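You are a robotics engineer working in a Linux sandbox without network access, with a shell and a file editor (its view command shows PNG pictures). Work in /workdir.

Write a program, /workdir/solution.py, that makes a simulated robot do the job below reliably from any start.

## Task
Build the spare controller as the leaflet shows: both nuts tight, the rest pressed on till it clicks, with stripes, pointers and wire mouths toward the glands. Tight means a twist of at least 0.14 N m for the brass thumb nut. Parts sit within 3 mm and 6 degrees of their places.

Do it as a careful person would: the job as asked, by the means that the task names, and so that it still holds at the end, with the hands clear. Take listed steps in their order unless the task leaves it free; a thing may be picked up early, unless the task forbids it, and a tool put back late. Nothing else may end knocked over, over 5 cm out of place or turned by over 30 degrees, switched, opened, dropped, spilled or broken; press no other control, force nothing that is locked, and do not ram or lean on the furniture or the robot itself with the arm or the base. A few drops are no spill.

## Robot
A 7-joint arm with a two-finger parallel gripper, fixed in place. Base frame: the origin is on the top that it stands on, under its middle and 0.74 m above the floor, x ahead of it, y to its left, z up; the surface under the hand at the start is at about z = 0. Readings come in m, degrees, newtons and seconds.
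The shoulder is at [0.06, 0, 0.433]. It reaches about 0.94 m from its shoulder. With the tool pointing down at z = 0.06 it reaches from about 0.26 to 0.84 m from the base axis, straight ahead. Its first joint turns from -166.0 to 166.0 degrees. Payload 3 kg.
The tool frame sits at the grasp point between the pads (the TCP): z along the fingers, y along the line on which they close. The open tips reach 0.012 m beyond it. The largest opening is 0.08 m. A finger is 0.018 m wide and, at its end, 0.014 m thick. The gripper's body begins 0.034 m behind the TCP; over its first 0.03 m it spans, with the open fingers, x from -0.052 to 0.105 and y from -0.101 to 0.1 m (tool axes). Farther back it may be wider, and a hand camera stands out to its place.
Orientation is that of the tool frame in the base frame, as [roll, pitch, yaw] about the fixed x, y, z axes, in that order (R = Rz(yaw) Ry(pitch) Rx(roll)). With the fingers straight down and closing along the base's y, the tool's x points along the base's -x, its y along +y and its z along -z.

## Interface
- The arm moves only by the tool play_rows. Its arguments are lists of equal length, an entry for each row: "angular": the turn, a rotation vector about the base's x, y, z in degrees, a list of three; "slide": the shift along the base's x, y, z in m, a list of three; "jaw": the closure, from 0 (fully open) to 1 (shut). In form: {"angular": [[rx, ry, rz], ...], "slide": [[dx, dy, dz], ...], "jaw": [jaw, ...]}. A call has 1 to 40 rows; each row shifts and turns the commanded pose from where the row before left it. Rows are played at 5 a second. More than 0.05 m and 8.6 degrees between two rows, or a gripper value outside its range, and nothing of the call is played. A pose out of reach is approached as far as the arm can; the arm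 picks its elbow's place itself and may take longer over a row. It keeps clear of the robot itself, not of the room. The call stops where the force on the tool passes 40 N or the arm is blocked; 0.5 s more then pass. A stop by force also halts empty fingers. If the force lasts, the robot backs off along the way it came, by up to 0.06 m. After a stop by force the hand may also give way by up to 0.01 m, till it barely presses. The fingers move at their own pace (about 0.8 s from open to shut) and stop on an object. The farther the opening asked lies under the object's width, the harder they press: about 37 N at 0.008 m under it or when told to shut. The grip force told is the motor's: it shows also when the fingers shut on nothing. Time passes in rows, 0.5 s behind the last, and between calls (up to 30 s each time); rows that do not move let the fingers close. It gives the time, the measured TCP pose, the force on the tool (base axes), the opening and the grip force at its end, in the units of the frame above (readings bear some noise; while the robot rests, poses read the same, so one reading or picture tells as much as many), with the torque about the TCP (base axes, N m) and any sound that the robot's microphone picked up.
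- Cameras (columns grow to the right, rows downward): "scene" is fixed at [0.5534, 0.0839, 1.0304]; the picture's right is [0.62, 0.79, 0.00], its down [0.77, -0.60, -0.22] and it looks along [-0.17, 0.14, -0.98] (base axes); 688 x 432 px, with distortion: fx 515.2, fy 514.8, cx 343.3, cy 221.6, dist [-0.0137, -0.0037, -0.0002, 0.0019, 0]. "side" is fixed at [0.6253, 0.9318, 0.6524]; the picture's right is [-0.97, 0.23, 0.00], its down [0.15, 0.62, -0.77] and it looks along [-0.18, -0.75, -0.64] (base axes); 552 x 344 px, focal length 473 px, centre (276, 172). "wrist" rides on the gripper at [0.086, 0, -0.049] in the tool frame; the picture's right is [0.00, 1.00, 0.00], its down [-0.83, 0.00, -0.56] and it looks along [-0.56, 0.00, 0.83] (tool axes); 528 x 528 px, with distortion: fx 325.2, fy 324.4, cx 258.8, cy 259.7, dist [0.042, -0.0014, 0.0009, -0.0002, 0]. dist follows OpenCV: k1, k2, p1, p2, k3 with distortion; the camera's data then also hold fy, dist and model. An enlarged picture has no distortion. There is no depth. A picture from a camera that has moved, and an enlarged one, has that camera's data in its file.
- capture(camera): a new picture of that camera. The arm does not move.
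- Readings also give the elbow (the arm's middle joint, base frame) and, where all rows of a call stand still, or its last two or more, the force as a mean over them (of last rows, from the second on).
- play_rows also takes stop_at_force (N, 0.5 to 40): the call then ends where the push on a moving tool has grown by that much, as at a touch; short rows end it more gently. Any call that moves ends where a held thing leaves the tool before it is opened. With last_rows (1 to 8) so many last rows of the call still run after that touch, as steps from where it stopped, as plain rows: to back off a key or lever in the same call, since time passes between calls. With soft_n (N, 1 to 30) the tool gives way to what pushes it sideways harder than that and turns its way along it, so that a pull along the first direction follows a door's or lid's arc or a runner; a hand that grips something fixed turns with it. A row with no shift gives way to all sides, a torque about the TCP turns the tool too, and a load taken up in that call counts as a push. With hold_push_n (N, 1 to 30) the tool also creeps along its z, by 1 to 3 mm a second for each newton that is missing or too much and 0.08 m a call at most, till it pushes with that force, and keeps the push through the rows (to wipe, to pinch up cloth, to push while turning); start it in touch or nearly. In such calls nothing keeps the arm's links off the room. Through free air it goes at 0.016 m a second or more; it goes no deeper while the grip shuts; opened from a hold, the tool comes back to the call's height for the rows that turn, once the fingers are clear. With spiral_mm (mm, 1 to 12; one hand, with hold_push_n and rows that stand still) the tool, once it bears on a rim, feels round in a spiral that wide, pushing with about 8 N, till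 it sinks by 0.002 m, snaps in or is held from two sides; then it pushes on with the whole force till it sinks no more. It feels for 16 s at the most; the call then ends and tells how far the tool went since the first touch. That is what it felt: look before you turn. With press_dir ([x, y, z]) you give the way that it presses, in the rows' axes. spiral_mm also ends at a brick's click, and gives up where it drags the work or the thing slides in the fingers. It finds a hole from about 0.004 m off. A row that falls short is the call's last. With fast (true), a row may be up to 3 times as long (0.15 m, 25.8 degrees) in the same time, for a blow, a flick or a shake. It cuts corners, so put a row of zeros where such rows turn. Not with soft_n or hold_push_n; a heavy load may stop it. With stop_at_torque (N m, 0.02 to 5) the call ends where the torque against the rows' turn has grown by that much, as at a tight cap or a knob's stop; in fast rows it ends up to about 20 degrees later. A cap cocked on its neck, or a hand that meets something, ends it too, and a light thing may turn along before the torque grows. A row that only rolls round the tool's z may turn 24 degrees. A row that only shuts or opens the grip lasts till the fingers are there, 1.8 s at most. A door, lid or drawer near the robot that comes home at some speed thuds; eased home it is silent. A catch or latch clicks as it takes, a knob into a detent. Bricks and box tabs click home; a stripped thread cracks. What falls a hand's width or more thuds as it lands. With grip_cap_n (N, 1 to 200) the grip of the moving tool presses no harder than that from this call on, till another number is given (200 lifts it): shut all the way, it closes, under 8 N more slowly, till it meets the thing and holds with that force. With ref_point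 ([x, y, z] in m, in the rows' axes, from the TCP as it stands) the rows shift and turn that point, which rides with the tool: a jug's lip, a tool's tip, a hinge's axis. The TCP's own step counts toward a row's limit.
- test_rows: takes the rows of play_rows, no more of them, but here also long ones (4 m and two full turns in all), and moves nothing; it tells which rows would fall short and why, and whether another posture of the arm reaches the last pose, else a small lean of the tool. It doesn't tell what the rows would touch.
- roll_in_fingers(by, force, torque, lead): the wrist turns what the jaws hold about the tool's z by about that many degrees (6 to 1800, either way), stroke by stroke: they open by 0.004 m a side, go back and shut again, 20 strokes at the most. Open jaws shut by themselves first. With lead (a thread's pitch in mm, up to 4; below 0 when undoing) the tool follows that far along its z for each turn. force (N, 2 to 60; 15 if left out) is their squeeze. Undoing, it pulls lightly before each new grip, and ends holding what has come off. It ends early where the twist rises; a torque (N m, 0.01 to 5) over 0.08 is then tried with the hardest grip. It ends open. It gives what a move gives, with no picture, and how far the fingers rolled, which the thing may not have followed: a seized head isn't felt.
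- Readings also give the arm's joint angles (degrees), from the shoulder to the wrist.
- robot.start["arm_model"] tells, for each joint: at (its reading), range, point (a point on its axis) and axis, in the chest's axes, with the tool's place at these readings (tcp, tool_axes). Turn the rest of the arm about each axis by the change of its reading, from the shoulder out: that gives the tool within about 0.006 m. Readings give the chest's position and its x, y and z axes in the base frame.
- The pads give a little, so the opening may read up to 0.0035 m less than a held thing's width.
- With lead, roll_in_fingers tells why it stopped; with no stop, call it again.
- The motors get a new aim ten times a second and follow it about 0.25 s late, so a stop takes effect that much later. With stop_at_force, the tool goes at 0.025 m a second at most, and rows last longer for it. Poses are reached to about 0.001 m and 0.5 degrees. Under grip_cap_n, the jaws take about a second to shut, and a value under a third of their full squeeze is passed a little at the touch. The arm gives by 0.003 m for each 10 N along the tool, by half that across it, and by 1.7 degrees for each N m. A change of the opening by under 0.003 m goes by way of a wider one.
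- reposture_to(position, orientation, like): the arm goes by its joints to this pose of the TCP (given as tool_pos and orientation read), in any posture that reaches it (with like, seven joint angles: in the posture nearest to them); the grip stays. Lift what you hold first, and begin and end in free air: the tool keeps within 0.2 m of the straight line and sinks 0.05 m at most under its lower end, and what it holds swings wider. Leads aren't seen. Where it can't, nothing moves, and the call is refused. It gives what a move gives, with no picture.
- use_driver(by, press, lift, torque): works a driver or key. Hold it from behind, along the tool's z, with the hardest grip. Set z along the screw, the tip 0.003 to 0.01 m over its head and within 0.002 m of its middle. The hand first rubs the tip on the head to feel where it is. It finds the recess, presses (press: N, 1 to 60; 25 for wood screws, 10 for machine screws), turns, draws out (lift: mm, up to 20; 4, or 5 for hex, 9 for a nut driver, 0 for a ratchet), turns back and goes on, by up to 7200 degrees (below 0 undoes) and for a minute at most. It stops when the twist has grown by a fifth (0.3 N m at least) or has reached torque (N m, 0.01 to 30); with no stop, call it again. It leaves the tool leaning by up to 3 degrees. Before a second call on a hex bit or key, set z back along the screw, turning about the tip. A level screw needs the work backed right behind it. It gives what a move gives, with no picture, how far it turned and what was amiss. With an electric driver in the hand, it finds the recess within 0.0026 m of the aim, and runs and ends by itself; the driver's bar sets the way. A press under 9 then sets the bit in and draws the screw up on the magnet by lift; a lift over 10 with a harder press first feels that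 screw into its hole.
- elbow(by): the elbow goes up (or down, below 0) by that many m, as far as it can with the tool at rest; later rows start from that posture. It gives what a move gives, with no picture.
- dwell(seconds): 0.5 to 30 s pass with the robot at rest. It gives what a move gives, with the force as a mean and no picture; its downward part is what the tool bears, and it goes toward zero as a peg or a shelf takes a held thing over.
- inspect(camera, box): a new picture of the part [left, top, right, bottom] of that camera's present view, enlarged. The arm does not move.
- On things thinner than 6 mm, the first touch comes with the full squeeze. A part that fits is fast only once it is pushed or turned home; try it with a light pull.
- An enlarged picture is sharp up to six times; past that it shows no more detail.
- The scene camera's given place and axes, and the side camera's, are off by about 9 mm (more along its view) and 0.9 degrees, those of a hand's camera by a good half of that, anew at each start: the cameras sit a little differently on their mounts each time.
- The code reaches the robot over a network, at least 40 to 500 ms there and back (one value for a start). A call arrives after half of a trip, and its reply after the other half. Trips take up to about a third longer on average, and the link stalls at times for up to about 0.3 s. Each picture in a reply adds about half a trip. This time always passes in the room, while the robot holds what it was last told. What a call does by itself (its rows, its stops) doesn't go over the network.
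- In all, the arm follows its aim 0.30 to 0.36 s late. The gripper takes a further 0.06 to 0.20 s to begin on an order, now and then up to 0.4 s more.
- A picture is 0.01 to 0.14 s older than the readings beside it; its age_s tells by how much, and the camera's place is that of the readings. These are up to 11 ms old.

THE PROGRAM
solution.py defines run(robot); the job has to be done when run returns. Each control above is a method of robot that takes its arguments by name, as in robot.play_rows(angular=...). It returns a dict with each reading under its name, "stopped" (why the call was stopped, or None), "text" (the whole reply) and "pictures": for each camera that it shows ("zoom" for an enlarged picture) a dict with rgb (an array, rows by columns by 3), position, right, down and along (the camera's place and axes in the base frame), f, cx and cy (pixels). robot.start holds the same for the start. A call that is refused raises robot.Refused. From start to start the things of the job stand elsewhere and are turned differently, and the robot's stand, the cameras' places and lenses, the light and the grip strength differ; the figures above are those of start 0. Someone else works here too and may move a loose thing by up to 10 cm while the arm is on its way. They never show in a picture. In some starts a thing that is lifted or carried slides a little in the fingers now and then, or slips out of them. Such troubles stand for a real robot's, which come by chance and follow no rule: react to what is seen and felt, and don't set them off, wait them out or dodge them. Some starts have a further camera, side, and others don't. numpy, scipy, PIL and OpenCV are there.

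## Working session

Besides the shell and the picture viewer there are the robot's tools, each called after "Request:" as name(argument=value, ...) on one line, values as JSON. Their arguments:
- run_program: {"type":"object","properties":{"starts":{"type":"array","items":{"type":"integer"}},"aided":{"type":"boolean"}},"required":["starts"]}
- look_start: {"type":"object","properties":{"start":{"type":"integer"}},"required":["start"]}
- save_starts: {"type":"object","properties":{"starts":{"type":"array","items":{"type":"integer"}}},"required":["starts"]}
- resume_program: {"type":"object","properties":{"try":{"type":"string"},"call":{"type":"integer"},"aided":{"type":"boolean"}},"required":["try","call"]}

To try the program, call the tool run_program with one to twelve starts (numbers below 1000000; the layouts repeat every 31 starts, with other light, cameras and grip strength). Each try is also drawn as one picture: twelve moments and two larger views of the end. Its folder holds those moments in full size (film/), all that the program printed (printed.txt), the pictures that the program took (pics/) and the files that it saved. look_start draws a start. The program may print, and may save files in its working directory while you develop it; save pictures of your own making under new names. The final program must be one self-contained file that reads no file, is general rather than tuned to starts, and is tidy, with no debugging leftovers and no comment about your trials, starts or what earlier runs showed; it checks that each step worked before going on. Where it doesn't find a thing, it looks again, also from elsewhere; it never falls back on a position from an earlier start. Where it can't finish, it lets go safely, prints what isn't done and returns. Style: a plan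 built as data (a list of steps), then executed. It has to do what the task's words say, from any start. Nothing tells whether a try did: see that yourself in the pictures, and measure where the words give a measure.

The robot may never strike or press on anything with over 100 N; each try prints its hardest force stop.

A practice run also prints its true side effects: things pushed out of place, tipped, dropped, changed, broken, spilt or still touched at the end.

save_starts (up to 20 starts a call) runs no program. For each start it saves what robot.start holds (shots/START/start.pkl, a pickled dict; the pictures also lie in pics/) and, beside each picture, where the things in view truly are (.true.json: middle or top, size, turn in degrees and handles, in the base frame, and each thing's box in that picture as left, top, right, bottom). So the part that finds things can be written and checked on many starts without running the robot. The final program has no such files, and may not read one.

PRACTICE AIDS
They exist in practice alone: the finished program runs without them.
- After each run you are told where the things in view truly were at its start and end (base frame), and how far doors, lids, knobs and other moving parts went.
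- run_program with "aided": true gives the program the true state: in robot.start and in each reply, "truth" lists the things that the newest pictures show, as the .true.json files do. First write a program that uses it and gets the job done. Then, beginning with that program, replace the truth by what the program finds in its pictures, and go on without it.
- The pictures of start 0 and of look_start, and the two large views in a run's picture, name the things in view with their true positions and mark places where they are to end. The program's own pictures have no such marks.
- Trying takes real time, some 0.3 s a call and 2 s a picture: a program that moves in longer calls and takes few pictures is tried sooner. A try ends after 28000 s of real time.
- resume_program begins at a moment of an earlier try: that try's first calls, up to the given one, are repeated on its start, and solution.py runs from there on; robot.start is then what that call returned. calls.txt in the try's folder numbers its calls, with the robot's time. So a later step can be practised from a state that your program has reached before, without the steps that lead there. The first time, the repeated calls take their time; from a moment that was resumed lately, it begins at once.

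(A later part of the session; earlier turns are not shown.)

```bash
cd /workdir; cat src/01_geom.py src/02_models.py src/06_arm.py
```

```text
import functools
import itertools
from types import SimpleNamespace

import cv2
import numpy as np
from scipy.optimize import least_squares
from scipy.spatial.transform import Rotation

# ---------------------------------------------------------------- geometry
# Lengths are in mm and angles in degrees. A pose is a 4 x 4 matrix.

X, Y, Z = np.eye(3)


def unit(v):
    return v / np.maximum(np.linalg.norm(v, axis=-1, keepdims=True), 1e-12)


def shift(*xyz):
    pose = np.eye(4)
    pose[:3, 3] = np.hstack(xyz)
    return pose


def turn(rotvec):
    pose = np.eye(4)
    pose[:3, :3] = cv2.Rodrigues(np.radians(np.asarray(rotvec, float)))[0]
    return pose


def inverse(pose):
    return np.linalg.inv(pose)


def apply(pose, points):
    return np.asarray(points) @ pose[:3, :3].T + pose[:3, 3]


def nudged(pose, twist):
    """The pose shifted by twist[:3] and turned about its own origin by twist[3:]."""
    moved = turn(twist[3:]) @ pose
    moved[:3, 3] = pose[:3, 3] + twist[:3]
    return moved


def twist_between(a, b):
    """The twist with which nudged() takes pose a to pose b."""
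    rotvec = Rotation.from_matrix(b[:3, :3] @ a[:3, :3].T).as_rotvec(degrees=True)
    return np.r_[b[:3, 3] - a[:3, 3], rotvec]


def gap(a, b):
    """The distance and the angle between two poses."""
    twist = twist_between(a, b)
    return np.linalg.norm(twist[:3]), np.linalg.norm(twist[3:])


def angle(u, v):
    return np.degrees(np.arccos(np.clip(unit(u) @ unit(v), -1, 1)))


def heading(v):
    return np.degrees(np.arctan2(v[1], v[0]))


def flat(x, y, yaw, z=0.0):
    return shift(x, y, z) @ turn(Z * yaw)


class Solid:
    """A convex prism: an anticlockwise outline drawn from z0 to z1, then placed."""

    def __init__(self, outline, z0, z1, paint, place=None, taper=1.0, bevel=0.0):
        outline = np.asarray(outline, float)
        count, middle = len(outline), outline.mean(0)
        low = np.c_[outline, np.full(count, z0)]
        high = np.c_[middle + (outline - middle) * taper, np.full(count, z1)]
        self.corners = apply(np.eye(4) if place is None else place, np.r_[low, high])
        self.paint, self.bevel = paint, bevel
        self.shade = {"white": 1, "black": -1}.get(paint, 0) * (z1 - z0 < 0.1)  # of a mark against its face
        ring = [(i, (i + 1) % count) for i in range(count)]
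        self.faces = [[i, j, j + count, i + count] for i, j in ring]
        self.faces += [list(range(count))[::-1], list(range(count, 2 * count))]
        a, b, c = (self.corners[[face[k] for face in self.faces]] for k in range(3))
        self.normals = unit(np.cross(b - a, c - b))
        self.offsets = (self.normals * a).sum(1)
        # Each edge: its two corners, then the two faces that meet in it.
        self.edges = np.array([edge for i, j in ring for edge in (
            (i, j, i, count), (i + count, j + count, i, count + 1), (j, j + count, i, j))])


def oblong(x, y, width, depth, radius=0.0):
    signs = np.array([(1, 1), (-1, 1), (-1, -1), (1, -1)])
    corners = (x, y) + signs * (width / 2 - radius, depth / 2 - radius)
    if not radius:
        return corners
    arcs = np.radians(90 * np.arange(4)[:, None] + np.linspace(0, 90, 5))
    return (corners[:, None] + radius * np.stack([np.cos(arcs), np.sin(arcs)], -1)).reshape(-1, 2)


def circle(x, y, diameter, sides=24):
    around = np.radians(np.arange(sides) * 360 / sides)
    return (x, y) + diameter / 2 * np.c_[np.cos(around), np.sin(around)]


def block(x, y, width, depth, z0, z1, paint, **more):
    return Solid(oblong(x, y, width, depth), z0, z1, paint, **more)


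def post(x, y, diameter, z0, z1, paint, sides=24, **more):
    return Solid(circle(x, y, diameter, sides), z0, z1, paint, **more)


def mark(outline, z, paint, place=None):
    """A flat patch on a face."""
    return Solid(outline, z - 0.01, z + 0.03, paint, place)


class Shape:
    """A thing made of solids, with sample points on its edges and faces, that far apart."""

    def __init__(self, solids, spacing=1.0):
        self.solids, self.spacing = solids, spacing
        self.corners = np.concatenate([s.corners for s in solids])
        self.low, self.high = self.corners.min(0), self.corners.max(0)
        self.middle = (self.low + self.high) / 2
        self.radius = np.linalg.norm(self.corners - self.middle, axis=1).max()
        self.middles = np.array([s.corners.mean(0) for s in solids])
        self.radii = np.array([np.linalg.norm(s.corners - s.corners.mean(0), axis=1).max() for s in solids])

    def distance(self, points, most=1e3, paint=None):
        """A lower bound of each point's distance (in the shape's frame), told up to most."""
        distances = np.full(len(points), float(most))
        close = np.flatnonzero(np.abs(points - self.middle).max(1, initial=0) < self.radius + most)
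        points = points[close]
        for solid in self.solids:
            if paint in (None, solid.paint):
                boxed = (points > solid.corners.min(0) - most) & (points < solid.corners.max(0) + most)
                near = np.flatnonzero(boxed.all(1))
                outside = (points[near] @ solid.normals.T - solid.offsets).max(1)
                distances[close[near]] = np.minimum(distances[close[near]], outside)
        return distances

    def hides(self, points, eye):
        """Which of the points (in the shape's frame) it hides from the eye."""
        hidden, rays = np.zeros(len(points), bool), eye - points
        lengths, offs = np.linalg.norm(rays, axis=1), eye - self.middles
        passes = (offs ** 2).sum(1, keepdims=True) - (offs @ rays.T / lengths) ** 2 < self.radii[:, None] ** 2
        for solid, passing in zip(self.solids, passes):
            near = np.flatnonzero(passing & ~hidden)
            if len(near):
                room, rate = solid.offsets[:, None] - solid.normals @ points[near].T, solid.normals @ rays[near].T
                reached = room / np.where(np.abs(rate) < 1e-9, 1e-9, rate)
                enter = np.where(rate <= -1e-9, reached, 0).max(0)
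                leave = np.where(rate > -1e-9, reached, 1).min(0)
                hidden[near] = (leave - enter) * lengths[near] > 0.02
        return hidden

    def edges(self):
        """Samples along the edges, less those where two solids of one paint lie flush."""
        ends = np.concatenate([s.corners[s.edges[:, :2]] for s in self.solids])
        sides = np.concatenate([s.normals[s.edges[:, 2:]] for s in self.solids])
        owners = [s for s in self.solids for _ in s.edges]
        lengths = np.linalg.norm(ends[:, 1] - ends[:, 0], axis=1)
        sharp = (sides[:, 0] * sides[:, 1]).sum(1) < 0.8
        counts = np.diff(np.round(np.r_[0, np.cumsum(lengths * (lengths > 0.1))] / self.spacing)).astype(int)
        edge = np.repeat(np.arange(len(counts)), counts)
        part_way = np.concatenate([(np.arange(n) + 1) / (n + 1) for n in counts])
        points = ends[edge, 0] + (ends[edge, 1] - ends[edge, 0]) * part_way[:, None]
        paints = np.array([s.paint for s in owners])[edge]
        keep = np.ones(len(edge), bool)
        for paint in set(paints):
            own = np.flatnonzero((paints == paint) & sharp[edge])
            a, b = 0.3 * sides[edge[own]].transpose(1, 0, 2)
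            before, behind, beyond = (self.distance(points[own] + by, 1, paint) < 0 for by in (a - b, b - a, a + b))
            keep[own] = ~((before != behind) & ~beyond)
        edge = edge[keep]
        return SimpleNamespace(points=points[keep], tangents=unit(ends[edge, 1] - ends[edge, 0]), sides=sides[edge],
                               sharp=sharp[edge], bevels=np.array([s.bevel for s in owners])[edge],
                               shades=np.array([s.shade for s in owners])[edge])

    def edges_seen(self, eye):
        """The visible edge samples: their places, tangents, ways outward across the view and shades."""
        edges = self.edges
        sight = unit(eye - edges.points)
        facing = np.einsum("nkj,nj->nk", edges.sides, sight) > 0
        outline = facing[:, 0] != facing[:, 1]
        across = np.cross(edges.tangents, sight)
        seen = (outline | facing.all(1) & edges.sharp) & (np.linalg.norm(across, axis=1) > 0.25)
        points, outward, across = edges.points[seen], edges.sides[seen].sum(1), unit(across[seen])
        sideways = np.where(edges.shades[seen, None], edges.sides[seen, 0], outward)
        across *= np.where((across * sideways).sum(1) < 0, -1, 1)[:, None]
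        clear = ~self.hides(points + 0.12 * unit(outward), eye)
        rounding = np.where(outline[seen, None], across, unit(outward)) - outward
        points = points + (edges.bevels * edges.sharp)[seen, None] * rounding
        return points[clear], edges.tangents[seen][clear], across[clear], edges.shades[seen][clear]

    @functools.cache
    def skin(self, spacing):
        """Samples spread evenly over the open faces, with their normals and paints."""
        fans = [(s.corners[[face[0], b, c]], normal, s.paint) for s in self.solids
                for face, normal in zip(s.faces, s.normals) for b, c in zip(face[1:], face[2:])]
        corners, normals, paints = map(np.array, zip(*fans))
        areas = np.linalg.norm(np.cross(corners[:, 1] - corners[:, 0], corners[:, 2] - corners[:, 0]), axis=1) / 2
        fan = np.searchsorted(np.cumsum(areas), np.arange(0.5 * spacing ** 2, areas.sum(), spacing ** 2))
        shares = np.arange(1, len(fan) + 1)[:, None] * (0.7548777, 0.5698403) % 1
        shares = np.where(shares.sum(1, keepdims=True) > 1, 1 - shares, shares)
        points = corners[fan, 0] + np.einsum("nk,nkj->nj", shares, corners[fan, 1:] - corners[fan, :1])
        free = self.distance(points + 0.015 * normals[fan], 1) > 0
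        return SimpleNamespace(points=points[free], normals=normals[fan][free], paints=paints[fan][free])


# ---------------------------------------------------------------- the things of the job
# Case and board share a frame: x along the long side, the glands toward -y.
# A part's origin is where it bears on its seat, with z up and its marked side toward -y.

FRONT = turn(X * 90)  # stands an outline up, facing -y
PIN = 7.4  # the length of pins, blades and plug feet
FLOOR, RIM, WALL = 8.0, 25.5, 65.0  # the case's inner level, its height, and half its depth
POST = 16.0  # the board's level in the case
STUDS = ((-72, 36), (72, -14))
SOCKET = 10.0  # the sockets' level on the board
WAY = 7.62  # the plugs' pitch


def pair(x, y, apart, width, depth, z, paint):
    return [mark(oblong(x + side * apart, y, width, depth), z, paint) for side in (-1, 1)]


def pins(apart, width, depth, paint):
    return [block(side * apart, 0, width, depth, -PIN, 0, paint) for side in (-1, 1)]


def case_solids():
    outer, inner = oblong(0, 0, 191.7, 129.8, 9.2), oblong(0, 0, 185.2, 123.2, 6.7)
    solids = [Solid([outer[k - 1], outer[k], inner[k], inner[k - 1]], 3, RIM, "pale") for k in range(len(outer))]
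    solids.append(Solid(inner, 3, FLOOR, "pale"))
    for x, y in STUDS + ((-72, -42), (72, -42), (72, 42), (0, 36), (0, -36), (40, 0), (-40, 0)):
        solids.append(post(x, y, 11, FLOOR, POST - 0.2, "pale", 16, taper=0.8))
    solids += [post(x, y, 5, POST - 1, 30.5, "steel", 12) for x, y in STUDS]
    for side in (-1, 1):
        solids += [block(105 * side, 0, 22, 43.4, 0, 4.3, "pale"), post(107.4 * side, 0, 8.7, 4, 9, "steel", 12)]
    return solids + [post(x, 13.7, 19, WALL - 1, WALL + 18.5, "black", 12, place=FRONT) for x in (-50, -12, 32)]


def board_solids():
    solids = [block(0, 0, 166, 104, 0, 2, "blue")]
    for x, y in STUDS:
        solids += [mark(circle(x, y, 13.5), 2, "steel"), mark(circle(x, y, 6.6), 2.02, "any")]
    for x in (-36, -4):
        solids += [block(x, 32.7, 22, 17.6, 2, SOCKET, "black"), mark(oblong(x, 25.3, 8.1, 2.7), SOCKET, "white")]
        solids += pair(x, 33, 5, 4.9, 4.9, SOCKET, "black")
    solids += [block(-52, -2.2, 25, 18.5, 2, SOCKET, "black")] + pair(-52, -2, 6, 8.7, 4.1, SOCKET, "black")
    solids += [block(38, -0.1, 30.6, 11.2, 2, SOCKET, "black")] + pair(38, 0, 8, 10.8, 4.2, SOCKET, "black")
    for x, ways in ((-50, 2), (-12, 3), (32, 4)):
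        solids.append(block(x, -36, ways * WAY + 3.2, 13, 2, SOCKET, "green"))
        solids.append(mark(oblong(x, -36, ways * WAY - 0.6, 9.2), SOCKET, "any"))
    for x in (34, 66):
        solids += [block(x, 34, 12, 12, 2, 9.7, "blue"), post(x, 34, 5, 9.7, 20, "steel", 12)]
    return solids + [block(5 * fin, 1, 2, 18, 2, 26, "steel") for fin in range(-3, 4)]


def short_holder_solids():
    solids = [block(0, 0, 156, 48, 0, 5, "grey", bevel=1)]
    for x in (-55, 0):
        solids += [block(x, 0, 27, 22, 5, 14, "grey")] + pair(x, 0, 5, 4.2, 4.2, 14, "any")
    return solids + [block(55, 0, 30, 23, 5, 14, "grey")] + pair(55, 0, 6, 8.2, 3.5, 14, "any")


def long_holder_solids():
    solids = [block(0, 0, 204, 48, 0, 5, "grey", bevel=1), block(-78, 0, 35, 16, 5, 14, "grey")]
    for x, ways in ((-25.75, 2), (22.5, 3), (78.5, 4)):
        solids += [block(x, 0, ways * WAY + 7.1, 17, 5, 14, "grey"), mark(oblong(x, 0, ways * WAY + 0.9, 10), 14, "any")]
    return solids + pair(-78, 0, 8, 10, 3.4, 14, "any")


def capacitor_solids():
    around = np.radians(np.linspace(-116, -64, 4))
    arc = np.c_[np.cos(around), np.sin(around)]
    stripe = Solid(np.r_[11.2 * arc, 9.2 * arc[[-1, 0]]], 0.9, 34.1, "white", bevel=0.3)
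    body = post(0, 0, 21.8, 0, 34, "black", bevel=1, place=turn(Z * 7.5))
    return [body, stripe, mark(circle(0, 0, 17.2), 34, "steel")] + pins(5, 2, 2, "steel")


def plug_solids(ways):
    solids = [block(0, 0, ways * WAY + 0.7, 14, 0, 17, "green", bevel=0.6),
              block(0, 0, ways * WAY - 1.2, 8, -PIN, 0, "green")]
    for x in (np.arange(ways) - (ways - 1) / 2) * WAY:
        solids += [mark(circle(x, 0.7, 5.4, 16), 17, "steel"), mark(oblong(x, 7.3, 5.1, 5.1), 7, "black", FRONT)]
    return solids


class Kind:
    """A sort of thing: its shape and chief paint, and for a part the size of its body.

    alike is the least turn about z after which it looks the same, bulk what the hand keeps clear of,
    handle the middle and size of what the pads bear on, and entry how far it goes into or onto its seat."""

    def __init__(self, name, solids, paint, size=None, alike=360, is_round=False, spacing=0.8, bulk=None,
                 handle=None, entry=PIN):
        self.name, self.paint, self.size, self.alike, self.is_round = name, paint, size, alike, is_round
        self.shape, self.bulk, self.entry = Shape(solids, spacing), bulk or solids, entry
        self.centre = Z * size[2] / 2 if size else self.shape.middle
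        self.handle = np.array(handle or (self.centre, size or 3 * [0]), float)
        self.pins = self.shape.corners[self.shape.corners[:, 2] < -1]


CASE = Kind("case", case_solids(), "pale", spacing=2.0)
CASE_BLOCK = Shape([Solid(oblong(0, 0, 191.7, 129.8, 9.2), 3, RIM, "not wood"), block(0, 0, 232, 43.4, 0, 4.3, "not wood")]
                   + [post(x, 13.7, 19, WALL - 1, WALL + 17, "not wood", 8, place=FRONT) for x in (-50, -12, 32)])
BOARD = Kind("circuit board", board_solids(), "blue", spacing=1.5, handle=((0, 1, 14), (32, 18, 24)), entry=14.5)
SHORT_HOLDER = Kind("short holder", short_holder_solids(), "grey", spacing=1.5)
LONG_HOLDER = Kind("long holder", long_holder_solids(), "grey", spacing=1.5)
LEAFLET = Kind("leaflet", [block(0, 151, 422, 302, -1, 0, "not wood", place=turn(X * 61))], "not wood", spacing=5.0,
               bulk=[block(0, 100 + 0.277 * z, 426, 200 - 0.554 * z, 0, z + 7, "any") for z in range(0, 264, 7)]
               + [block(0, 680, 3000, 1000, 0, 1000, "any")])  # with the wall behind it
PLATE = Kind("robot's plate", [block(5, 32, 310, 364, 0, 100, "not wood")], "not wood")

CAPACITOR = Kind("capacitor", capacitor_solids(), "black", (22, 22, 34), is_round=True)
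RELAY = Kind("relay", [block(0, 0, 24, 18, 0, 25, "orange", bevel=0.7)] + pins(6, 6, 1.4, "brass"),
             "orange", (24, 18, 25), alike=180)
FUSE = Kind("fuse", [block(0, 0, 28, 8.2, 0, 18, "yellow", bevel=0.6), block(0, 0, 29.2, 9.2, 18, 21, "yellow", bevel=0.5)]
            + pins(8, 8, 1.4, "steel"), "yellow", (29.2, 9.2, 21), alike=180, handle=((0, 0, 19.5), (29.2, 9.2, 3)))
PLUGS = {ways: Kind(f"{ways}-way plug", plug_solids(ways), "green", (ways * WAY + 0.7, 14, 17)) for ways in (2, 3, 4)}
KNOB = Kind("knob", [post(0, 0, 16.2, 0, 15.3, "black"), post(0, 0, 14.4, 14, 16.8, "black"),
                     mark(oblong(0, -3.6, 1.5, 7.3), 16.8, "white"), mark(oblong(0, 8.5, 1.5, 15), 8.2, "white", FRONT)],
            "black", (15.6, 15.6, 16.8), is_round=True, spacing=0.6, handle=((0, 0, 7.7), (16.2, 16.2, 15.3)), entry=9.5)
NUT = Kind("thumb nut", [post(0, 0, 11.7, 0, 9, "brass"), post(0, 0, 18.8, 9, 19, "brass", bevel=0.7),
                         mark(circle(0, 0, 5.9), 19, "black")],
           "brass", (19, 19, 19), alike=0, is_round=True, handle=((0, 0, 14), (18.8, 18.8, 10)), entry=12.5)
PARTS = {CAPACITOR: 2, RELAY: 1, FUSE: 1, PLUGS[2]: 1, PLUGS[3]: 1, PLUGS[4]: 1, KNOB: 2, NUT: 2}
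FLAT_THINGS = {BOARD: 70, LONG_HOLDER: 40, SHORT_HOLDER: 40}  # with the width of a patch of their paint
HOLDERS = {CAPACITOR: (SHORT_HOLDER, (-55, 0)), RELAY: (SHORT_HOLDER, (55,)), FUSE: (LONG_HOLDER, (-78,))}


# ---------------------------------------------------------------- moving

class Trouble(Exception):
    """A step went otherwise than planned."""


class Arm:
    """The robot's controls, in mm and poses. Its load is the Hold on what it carries, if anything."""

    TUCKED = np.array([0, -17, 0, 152, 0, 45, 0])  # a posture high over the middle of the table
    TUCKS = np.array([0, 1, 1, 1, 1, 1, 0])
    STILL = np.zeros((1, 6))

    def __init__(self, robot):
        self.robot, self.kinematics, self.load, self.sounds = robot, Kinematics(robot.start), None, ""
        self.note(robot.start)
        self.aim, self.jaw, self.lens = self.pose, 0.0, robot.start["pictures"]["wrist"]
        self.mount = inverse(self.pose) @ camera_pose(self.lens)

    def note(self, reply):
        self.reply, self.pose = reply, pose_of(reply)
        self.joints = np.asarray(reply["joint angles"], float)
        self.opening = 1000 * reply["gripper_width"]
        self.sounds += " ".join(line for line in reply["text"].splitlines() if line.startswith("heard"))
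        if self.load and self.opening < self.load.width - 4.5:
            raise Trouble(f"the {self.load.kind.name} is no longer in the fingers")
        return reply

    def play(self, twists, **options):
        """Play rows; tell whether they ran to their end."""
        twists = np.asarray(twists, float)
        for rows in np.array_split(twists, np.ceil(len(twists) / 40)):
            reply = self.robot.play_rows(angular=rows[:, 3:].tolist(), slide=(rows[:, :3] / 1000).tolist(),
                                         jaw=[self.jaw] * len(rows), **options)
            self.aim = pose_of(reply) if reply["stopped"] else functools.reduce(nudged, rows, self.aim)
            if self.note(reply)["stopped"]:
                return False
        return True

    def glide(self, *goals, step=45.0, bend=8.0, rest=0, **options):
        """Move straight through the goals, by that many mm and degrees a row at most, then rest some rows."""
        twists = []
        for start, goal in zip((self.aim, *goals), goals):
            distance, turned = gap(start, goal)
            count = int(np.ceil(max(distance / step, turned / bend, 1)))
            twists += [twist_between(start, goal) / count] * count
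        return self.play(np.r_[twists, self.STILL.repeat(rest, 0)], **options)

    def rise(self, by, **options):
        return self.glide(shift(0, 0, by) @ self.aim, **options)

    def settle(self, goal, within=0.35):
        """Make up for what the hand falls beside a goal nearby; later moves keep that allowance."""
        for _ in range(5):
            error = twist_between(self.pose, goal)
            if np.linalg.norm(error[:2]) < within and abs(error[2]) < 1 and np.linalg.norm(error[3:]) < 0.4:
                break
            if not self.glide(nudged(self.aim, 0.8 * error), step=10, bend=3, rest=1):
                raise Trouble("the hand can't get to its place")
        self.aim = nudged(self.pose, twist_between(self.pose, goal) * min(1, 0.5 / (gap(self.pose, goal)[0] + 1e-6)))

    def feel(self, goal, force, step):
        """Move to a goal or until something is touched; tell how far above the goal the hand ends."""
        self.glide(goal, step=step, bend=2, rest=1, stop_at_force=force)
        return self.pose[2, 3] - goal[2, 3]

    def grip(self, opening, force=200):
        self.jaw = float(np.clip(1 - opening / 80, 0, 1))
        self.play(self.STILL, grip_cap_n=force)

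    def points(self):
        """Points all over the hand and its load."""
        load = [apply(self.load.pose, self.load.kind.shape.edges.points[::6])] if self.load else []
        return np.concatenate([hand_points(self.opening), *load])

    def in_view(self):
        """The fingers and the load, placed in the tool's frame."""
        fingers = [(FINGER, turn(Z * side) @ shift(0, self.opening / 2, 0)) for side in (0, 180)]
        return fingers + ([(self.load.kind.shape, self.load.pose)] if self.load else [])

    def sweep(self, corners):
        """The tool's poses, about a row apart, along a path through these postures."""
        legs = [np.linspace(a, b, 2 + int(np.abs(b - a).max() / 1.5))[1:] for a, b in zip(corners, corners[1:])]
        poses = self.kinematics.forward(np.concatenate([[corners[0]], *legs]))[0]
        turns = Rotation.from_matrix(poses[1:, :3, :3] @ poses[:-1, :3, :3].transpose(0, 2, 1)).magnitude()
        rows = np.maximum(np.linalg.norm(np.diff(poses[:, :3, 3], axis=0), axis=1) / 30, np.degrees(turns) / 5.5)
        return poses[np.r_[False, np.diff(np.floor(np.r_[0, np.cumsum(rows)])) > 0]]

    def route(self, goal, joints, terrain):
        """The clearest way to a goal, from the direct one to the one with the arm tucked up at both ends."""
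        points, routes = self.points(), []
        for out, back in sorted(itertools.product((0, 0.08, 0.2, 0.45, 0.7, 1), repeat=2), key=sum):
            over = [end + share * self.TUCKS * (self.TUCKED - end) for end, share in ((self.joints, out), (joints, back))]
            poses = np.r_[self.sweep([self.joints, *over, joints]), [goal]]
            risk = terrain.sunk(poses, points, 10).sum()
            routes.append((risk + out + back, poses))
            if not risk:
                break
        return min(routes, key=lambda route: route[0])[1]

    def raise_elbow(self):
        try:
            self.note(self.robot.elbow(by=0.3))
        except self.robot.Refused:
            pass

    def travel(self, goal, terrain):
        """Go through free air to a goal."""
        joints = self.kinematics.solve([goal])[0][0]
        for _ in range(3):
            arrived = self.glide(*self.route(goal, joints, terrain), rest=2)
            if not arrived and "force" in self.reply["stopped"]:
                raise Trouble("the hand met something on its way")
            if not arrived or np.abs(self.joints - joints).max() > 30:
                self.raise_elbow()
            if arrived:
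                return
        raise Trouble("the arm can't get there")
```

```bash
cd /workdir; cat src/03_view.py src/04_world.py src/05_kinematics.py
```

```text
# ---------------------------------------------------------------- pictures and edge fitting

def camera_pose(picture):
    pose = shift(1000 * np.asarray(picture["position"]))
    axes = np.stack([picture[name] for name in ("right", "down", "along")], 1)
    pose[:3, :3] = Rotation.from_matrix(axes).as_matrix()
    return pose


class View:
    """One picture without distortion, taken from that tool pose by a camera on that mount."""

    def __init__(self, picture, tool, mount):
        self.rgb, self.focus = picture["rgb"], float(picture["f"])
        self.centre = np.array([picture["cx"], picture["cy"]], float)
        self.size = np.array(self.rgb.shape[1::-1])
        self.usable = np.full(self.rgb.shape[:2], 255, np.uint8)
        self.lens = np.array([[self.focus, 0, self.centre[0]], [0, self.focus, self.centre[1]], Z])
        if "dist" in picture:
            real = self.lens.copy()
            real[1, 1] = picture.get("fy", self.focus)
            self.rgb, self.usable = (cv2.undistort(image, real, np.asarray(picture["dist"], float), None, self.lens)
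                                     for image in (self.rgb, self.usable))
        self.usable = cv2.erode(self.usable // 255, np.ones((7, 7), np.uint8), borderValue=0)
        self.tool, self.pose = tool, tool @ mount
        self.paint_odds = self.range = None

    @property
    def eye(self):
        return self.pose[:3, 3]

    def project(self, points):
        seen = (points - self.eye) @ self.pose[:3, :3]
        return self.centre + self.focus * seen[..., :2] / np.maximum(seen[..., 2:], 1.0)

    def rays(self, pixels):
        pixels = (np.asarray(pixels, float) - self.centre) / self.focus
        return unit(np.concatenate([pixels, np.ones_like(pixels[..., :1])], -1) @ self.pose[:3, :3].T)

    def on_level(self, pixels, z):
        rays = self.rays(pixels)
        return self.eye + rays * (z - self.eye[2]) / np.minimum(rays[..., 2:], -1e-3)

    def read(self, image, points):
        """An image's values where the points appear; those beyond it get its border's."""
        columns, rows = np.moveaxis(np.clip(self.project(points) + 0.5, 0, self.size - 1).astype(int), -1, 0)
        return image[rows, columns]

    def shows(self, points):
        return self.read(self.usable, points) > 0

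    def covered(self, solids, pose, grown=0):
        """The pixels that these solids cover, and so many more around them."""
        mask = np.zeros_like(self.usable)
        for solid in solids:
            corners = apply(pose, solid.corners)
            if ((corners - self.eye) @ self.pose[:3, 2]).max() > 0:
                outline = np.clip(self.project(corners), -2e4, 2e4).round().astype(np.int32)
                cv2.fillConvexPoly(mask, cv2.convexHull(outline), 1)
        return cv2.dilate(mask, np.ones((2 * round(grown) + 1,) * 2, np.uint8)) > 0

    def scale(self, point):
        """Pixels for each mm at that point."""
        return self.focus / max((point - self.eye) @ self.pose[:3, 2], 1.0)

    def blurred(self, sigma):
        return self.blur_level(max(0, round(2 * np.log2(max(sigma, 0.1) / 0.7))))

    @functools.lru_cache(12)
    def blur_level(self, level):
        return cv2.GaussianBlur(self.rgb.astype(np.float32), (0, 0), 0.7 * 2 ** (level / 2))


def sample(image, pixels):
    """The image's values at a two-dimensional array of pixel places."""
    return cv2.remap(image, pixels.astype(np.float32), None, cv2.INTER_LINEAR, borderMode=cv2.BORDER_REPLICATE)


CONTRASTS = np.array([[0.58, 2, 0], [0.58, -2, 2], [0.58, 0, -2]])  # a change of hue counts more than a shadow


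class EdgeSearch:
    """The colour steps that a view shows beside the edges of a placed shape."""

    def __init__(self, view, shape, pose, reach, others=()):
        self.view = view
        points, tangents, across, shades = shape.edges_seen(apply(inverse(pose), view.eye))
        world = apply(pose, points)
        keep = view.shows(world)
        for other, place in others:
            back = inverse(place)
            keep &= ~other.hides(apply(back, world), apply(back, view.eye))
        self.points, world = points[keep], world[keep]
        self.across = across[keep] @ pose[:3, :3].T
        self.levels, self.strength = np.zeros((2, len(world), 1))
        if not len(world):
            return
        scale = view.scale(world.mean(0))
        step = max(reach / 12, 0.7 / scale)
        count = int(np.ceil(reach / step)) + 2
        steps = step * np.arange(-count, count + 1)
        line = world[:, None] + self.across[:, None] * steps[:, None]
        along = (tangents[keep] @ pose[:3, :3].T)[:, None] * max(0.3, 1.5 / scale)
        image = view.blurred(0.6 * step * scale)
        colours = sum(sample(image, view.project(line + k * along)) for k in (-1, 0, 1)) / 3
        rise = np.linalg.norm((colours[:, 2:] - colours[:, :-2]) @ CONTRASTS, axis=2)
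        contrast = (rise / (colours[:, 1:-1].mean(2) + 40))[:, 1:-1]
        before, here, after = rise[:, :-2], rise[:, 1:-1], rise[:, 2:]
        peak = (here > before) & (here >= after) & view.shows(line[:, 2:-2])
        peak &= (colours[:, 3:-1] - colours[:, 1:-3]).sum(2) * shades[keep, None] <= 0
        fraction = 0.5 * (before - after) / np.minimum(before - 2 * here + after, -1e-6)
        self.strength = peak * contrast ** 2 / (contrast ** 2 + 0.07 ** 2)
        self.strength *= np.sqrt(contrast / (contrast + 0.3))
        self.levels = (world * self.across).sum(1)[:, None] + steps[2:-2] + step * fraction * peak

    def match(self, world, width):
        """For each sample at its present place: the way to the best step, and its weight."""
        misses = self.levels - (world * self.across).sum(1)[:, None]
        weights = self.strength / (1 + (misses / width) ** 2) ** 2
        best = np.arange(len(world)), weights.argmax(1)
        return misses[best], weights[best]

    def slopes(self, world, origin):
        """How the samples move across their edges under a twist about the origin."""
        return np.c_[self.across, np.radians(np.cross(world - origin, self.across))]


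def fit_edges(shape, pose, views, reaches, spread=(5, 5, 5, 20, 20, 20), axes=None, others=()):
    """Refine a pose on the views' edges, within the spread (along the axes) of the guess.

    Each view may be shifted a little against the rest. Returns the pose and each edge sample's support."""
    axes = np.kron(np.eye(2), np.eye(3) if axes is None else axes)
    prior = axes @ np.diag(np.asarray(spread, float) ** -2) @ axes.T
    guess, supports, offsets = pose, [], np.zeros((len(views), 3))
    for reach in reaches:
        searches = [EdgeSearch(view, shape, shift(by) @ pose, reach, others) for view, by in zip(views, offsets)]
        for width in reach * np.array([0.8, 0.6, 0.45, 0.35, 0.3]):
            stiffness = np.repeat([0.03 * len(search.points) / width ** 2 + 10 for search in searches], 3)
            normal = np.diag(np.r_[np.zeros(6), stiffness])
            normal[:6, :6] = prior
            pull, supports = np.r_[prior @ twist_between(pose, guess), -stiffness * offsets.ravel()], []
            for search, by, own in zip(searches, offsets, np.eye(len(views))):
                world = apply(pose, search.points) + by
                misses, weights = search.match(world, width)
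                slopes = np.c_[search.slopes(world, pose[:3, 3]), np.kron(own, search.across)]
                normal += slopes.T * weights @ slopes / width ** 2
                pull += slopes.T @ (weights * misses) / width ** 2
                supports.append(weights)
            step = np.linalg.solve(normal, pull)
            pose, offsets = nudged(pose, step[:6]), offsets + step[6:].reshape(-1, 3)
    return pose, np.concatenate([[0.0], *supports])


def fit_mount(shape, pose, views, mount, nominal, reaches, spread):
    """Refine the hand camera's mount together with the pose of a thing that all views show."""
    prior, guess, support = np.diag(np.r_[spread, [8] * 3, [1] * 3].astype(float) ** -2), pose, 0.0
    for reach in reaches:
        searches = [EdgeSearch(view, shape, pose, reach) for view in views]
        for width in reach * np.array([0.8, 0.6, 0.45, 0.35, 0.3]):
            normal, supports = prior.copy(), []
            pull = prior @ np.r_[twist_between(pose, guess), twist_between(mount, nominal)]
            for search in searches:
                view = search.view
                world = apply(view.pose @ inverse(view.tool @ mount) @ pose, search.points)
                misses, weights = search.match(world, width)
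                slopes = np.c_[search.slopes(world, pose[:3, 3]),
                               -search.slopes(world, view.eye) @ np.kron(np.eye(2), view.tool[:3, :3])]
                normal += slopes.T * weights @ slopes / width ** 2
                pull += slopes.T @ (weights * misses) / width ** 2
                supports.append(weights)
            step = np.linalg.solve(normal, pull)
            pose, mount = nudged(pose, step[:6]), nudged(mount, step[6:])
        support = np.concatenate(supports).mean()
        for view in views:
            view.pose = view.tool @ mount
    return pose, mount, support


# ---------------------------------------------------------------- the hand and the room

TIP = 12.3  # how far the fingers reach beyond the TCP
SIDEWAYS = np.eye(4)[:, [1, 2, 0, 3]]  # draws an outline in y and z along x
FINGER = Shape([block(0, 7, 18, 14, -6, TIP, "any"),
                Solid([(0, -36), (26, -36), (26, -23), (14, -6), (0, -6)], -10.5, 10.5, "any", SIDEWAYS)], 4)
PALM = Shape([block(0, 0, 48, 202, -50, -34, "any"), block(0, 0, 64, 204, -110, -46, "any"),
              block(-42, 0, 24, 30, -86, -48, "any"), post(0, 0, 110, -240, -110, "any", 8),
              Solid([(60, -72), (98, -47), (115, -70), (80, -100), (30, -100)][::-1], -25, 25, "any", FRONT)], 14)


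def hull_points(shape):
    return np.r_[shape.corners, shape.edges.points, shape.skin(1.3 * shape.spacing).points]


FINGER_POINTS, PALM_POINTS = hull_points(FINGER), hull_points(PALM)


def finger_points(opening):
    one = FINGER_POINTS + Y * opening / 2
    return np.r_[one, one * (1, -1, 1)]


def carried(poses, points):
    """The points under each pose of a batch."""
    poses = np.asarray(poses, np.float32)
    return (poses[..., :3, :] @ np.float32(np.c_[points, np.ones(len(points))].T)).swapaxes(-1, -2)


def hand_points(opening):
    return np.r_[PALM_POINTS, finger_points(opening)]


class Terrain:
    """The heights of placed solids over the table, in cells of 1 mm."""

    CORNER, CELLS = (-400, -1100), (2200, 1550)

    def __init__(self, placed, ground=0.0):
        self.heights, self.widened = np.zeros(self.CELLS, np.float32), {}
        outlines = [apply(pose, solid.corners) for solids, pose in placed for solid in solids]
        for corners in sorted(outlines, key=lambda corners: corners[:, 2].max()):
            hull = cv2.convexHull(np.round(16 * (corners[:, :2] - self.CORNER)).astype(np.int32))
            cv2.fillConvexPoly(self.heights, hull, float(corners[:, 2].max()), shift=4)
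        self.heights = np.maximum(self.heights, ground, dtype=np.float32)

    def under(self, points, margin):
        """The least heights at these places that keep that margin from everything."""
        if margin not in self.widened:
            form = cv2.MORPH_ELLIPSE if margin < 7 else cv2.MORPH_RECT
            heights = cv2.dilate(self.heights, cv2.getStructuringElement(form, (2 * margin + 1,) * 2))
            self.widened[margin] = np.where(heights > 0, heights + margin, np.float32(0.8 if margin < 7 else margin))
        columns, rows = (np.clip(points[..., k] - (self.CORNER[k] - 0.5), 0, self.CELLS[1 - k] - 1).astype(np.int32) for k in (0, 1))
        return self.widened[margin].take(rows * self.CELLS[1] + columns)

    def depth(self, points, margin):
        """How deep each set of points comes within that margin of anything; 0 if it stays clear."""
        return np.maximum(0, (self.under(points, margin) - points[..., 2]).max(-1))

    def sunk(self, poses, points, margin):
        """That depth for the same points under each pose of a batch."""
        return np.concatenate([self.depth(carried(some, points), margin) for some in np.array_split(poses, 1 + len(poses) // 200)])


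# ---------------------------------------------------------------- kinematics

def pose_of(reading):
    pose = shift(1000 * np.asarray(reading["tool_pos"]))
    pose[:3, :3] = Rotation.from_euler("xyz", reading["orientation"], degrees=True).as_matrix()
    return pose


def pointing_down(camera_side, tilt=0.0):
    """The tool with its camera toward that heading and raised by the tilt."""
    return turn(Z * camera_side) @ turn(X * 180) @ turn(Y * tilt)


class Kinematics:
    """The arm's joints and tool poses, for whole batches at a time."""

    SPARE = 6  # kept from the ends of each joint's range

    def __init__(self, start):
        model, chest = start["arm_model"], 1000 * np.asarray(start["chest position"])
        self.rest = np.asarray(model["at"], float)
        self.low, self.high = np.asarray(model["range"], float).T + [[self.SPARE], [-self.SPARE]]
        self.points = 1000 * np.asarray(model["point"]) + chest
        self.axes = unit(np.asarray(model["axis"], float))
        self.tool = shift(1000 * np.asarray(model["tcp"]) + chest)
        self.tool[:3, :3] = Rotation.from_matrix(np.transpose(model["tool_axes"])).as_matrix()

    def forward(self, joints):
        """The tool's poses, and a point on and the way of each joint's axis."""
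        chain = np.tile(np.eye(4), (len(joints), 1, 1))
        points, axes = [], []
        for point, axis, by in zip(self.points, self.axes, np.radians(joints - self.rest).T):
            points.append(chain[:, :3, :3] @ point + chain[:, :3, 3])
            axes.append(chain[:, :3, :3] @ axis)
            cross, by = np.cross(np.eye(3), axis), by[:, None, None]
            step = np.tile(np.eye(4), (len(joints), 1, 1))
            step[:, :3, :3] += np.sin(by) * cross + (1 - np.cos(by)) * (cross @ cross)
            step[:, :3, 3] = point - step[:, :3, :3] @ point
            chain = chain @ step
        return chain @ self.tool, np.stack(points, 1), np.stack(axes, 1)

    def follow(self, goals, joints, rounds=25):
        """Joints for the goals, found from those given, and whether each goal is reached."""
        goals, joints = np.asarray(goals), np.array(joints, float)
        upright = np.array([0, 0, 0.05, 0, 0.015, 0, 0])
        for _ in range(rounds):
            tools, points, axes = self.forward(joints)
            turns = Rotation.from_matrix(goals[:, :3, :3] @ tools[:, :3, :3].transpose(0, 2, 1))
            errors = np.c_[goals[:, :3, 3] - tools[:, :3, 3], 5 * turns.as_rotvec(degrees=True)]
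            slopes = np.concatenate([np.radians(np.cross(axes, tools[:, None, :3, 3] - points)), 5 * axes], 2)
            excess = joints - np.clip(joints, self.low, self.high)
            stiffness = upright ** 2 + 4.0 * (excess != 0) + 1e-3 + 2e-5 * (errors ** 2).sum(1, keepdims=True)
            normal = slopes @ slopes.transpose(0, 2, 1) + stiffness[:, None] * np.eye(7)
            pull = slopes @ errors[..., None] - (upright ** 2 * joints + 4.0 * excess)[..., None]
            step = np.linalg.solve(normal, pull)[..., 0]
            joints += step * np.minimum(1, 25 / np.abs(step).max(1, keepdims=True, initial=1e-9))
        return joints, (np.linalg.norm(errors, axis=1) < 1.0) & (np.abs(excess).max(1) < 2)

    def solve(self, goals):
        """A plain posture for each goal, and its strain (infinite if out of reach)."""
        goals = np.asarray(goals)
        bearing = heading(goals[:, :3, 3].T)
        seeds = np.tile([0.0, 35, 0, 115, 0, 30, 0], (len(goals), 1))
        middle = (self.low[6] + self.high[6]) / 2
        seeds[:, 0] = bearing
        seeds[:, 6] = (bearing - heading(goals[:, :3, 0].T) - middle) % 360 - 180 + middle
        joints, reached = self.follow(goals, seeds)
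        room = np.minimum(joints - self.low, self.high - joints)
        strain = np.maximum(0, 1 - room / 12).sum(1) + np.abs(joints[:, 2]) / 20 + np.abs(joints[:, 4]) / 90
        return joints, np.where(reached & (np.abs(joints[:, 2]) < 40), strain, np.inf)
```

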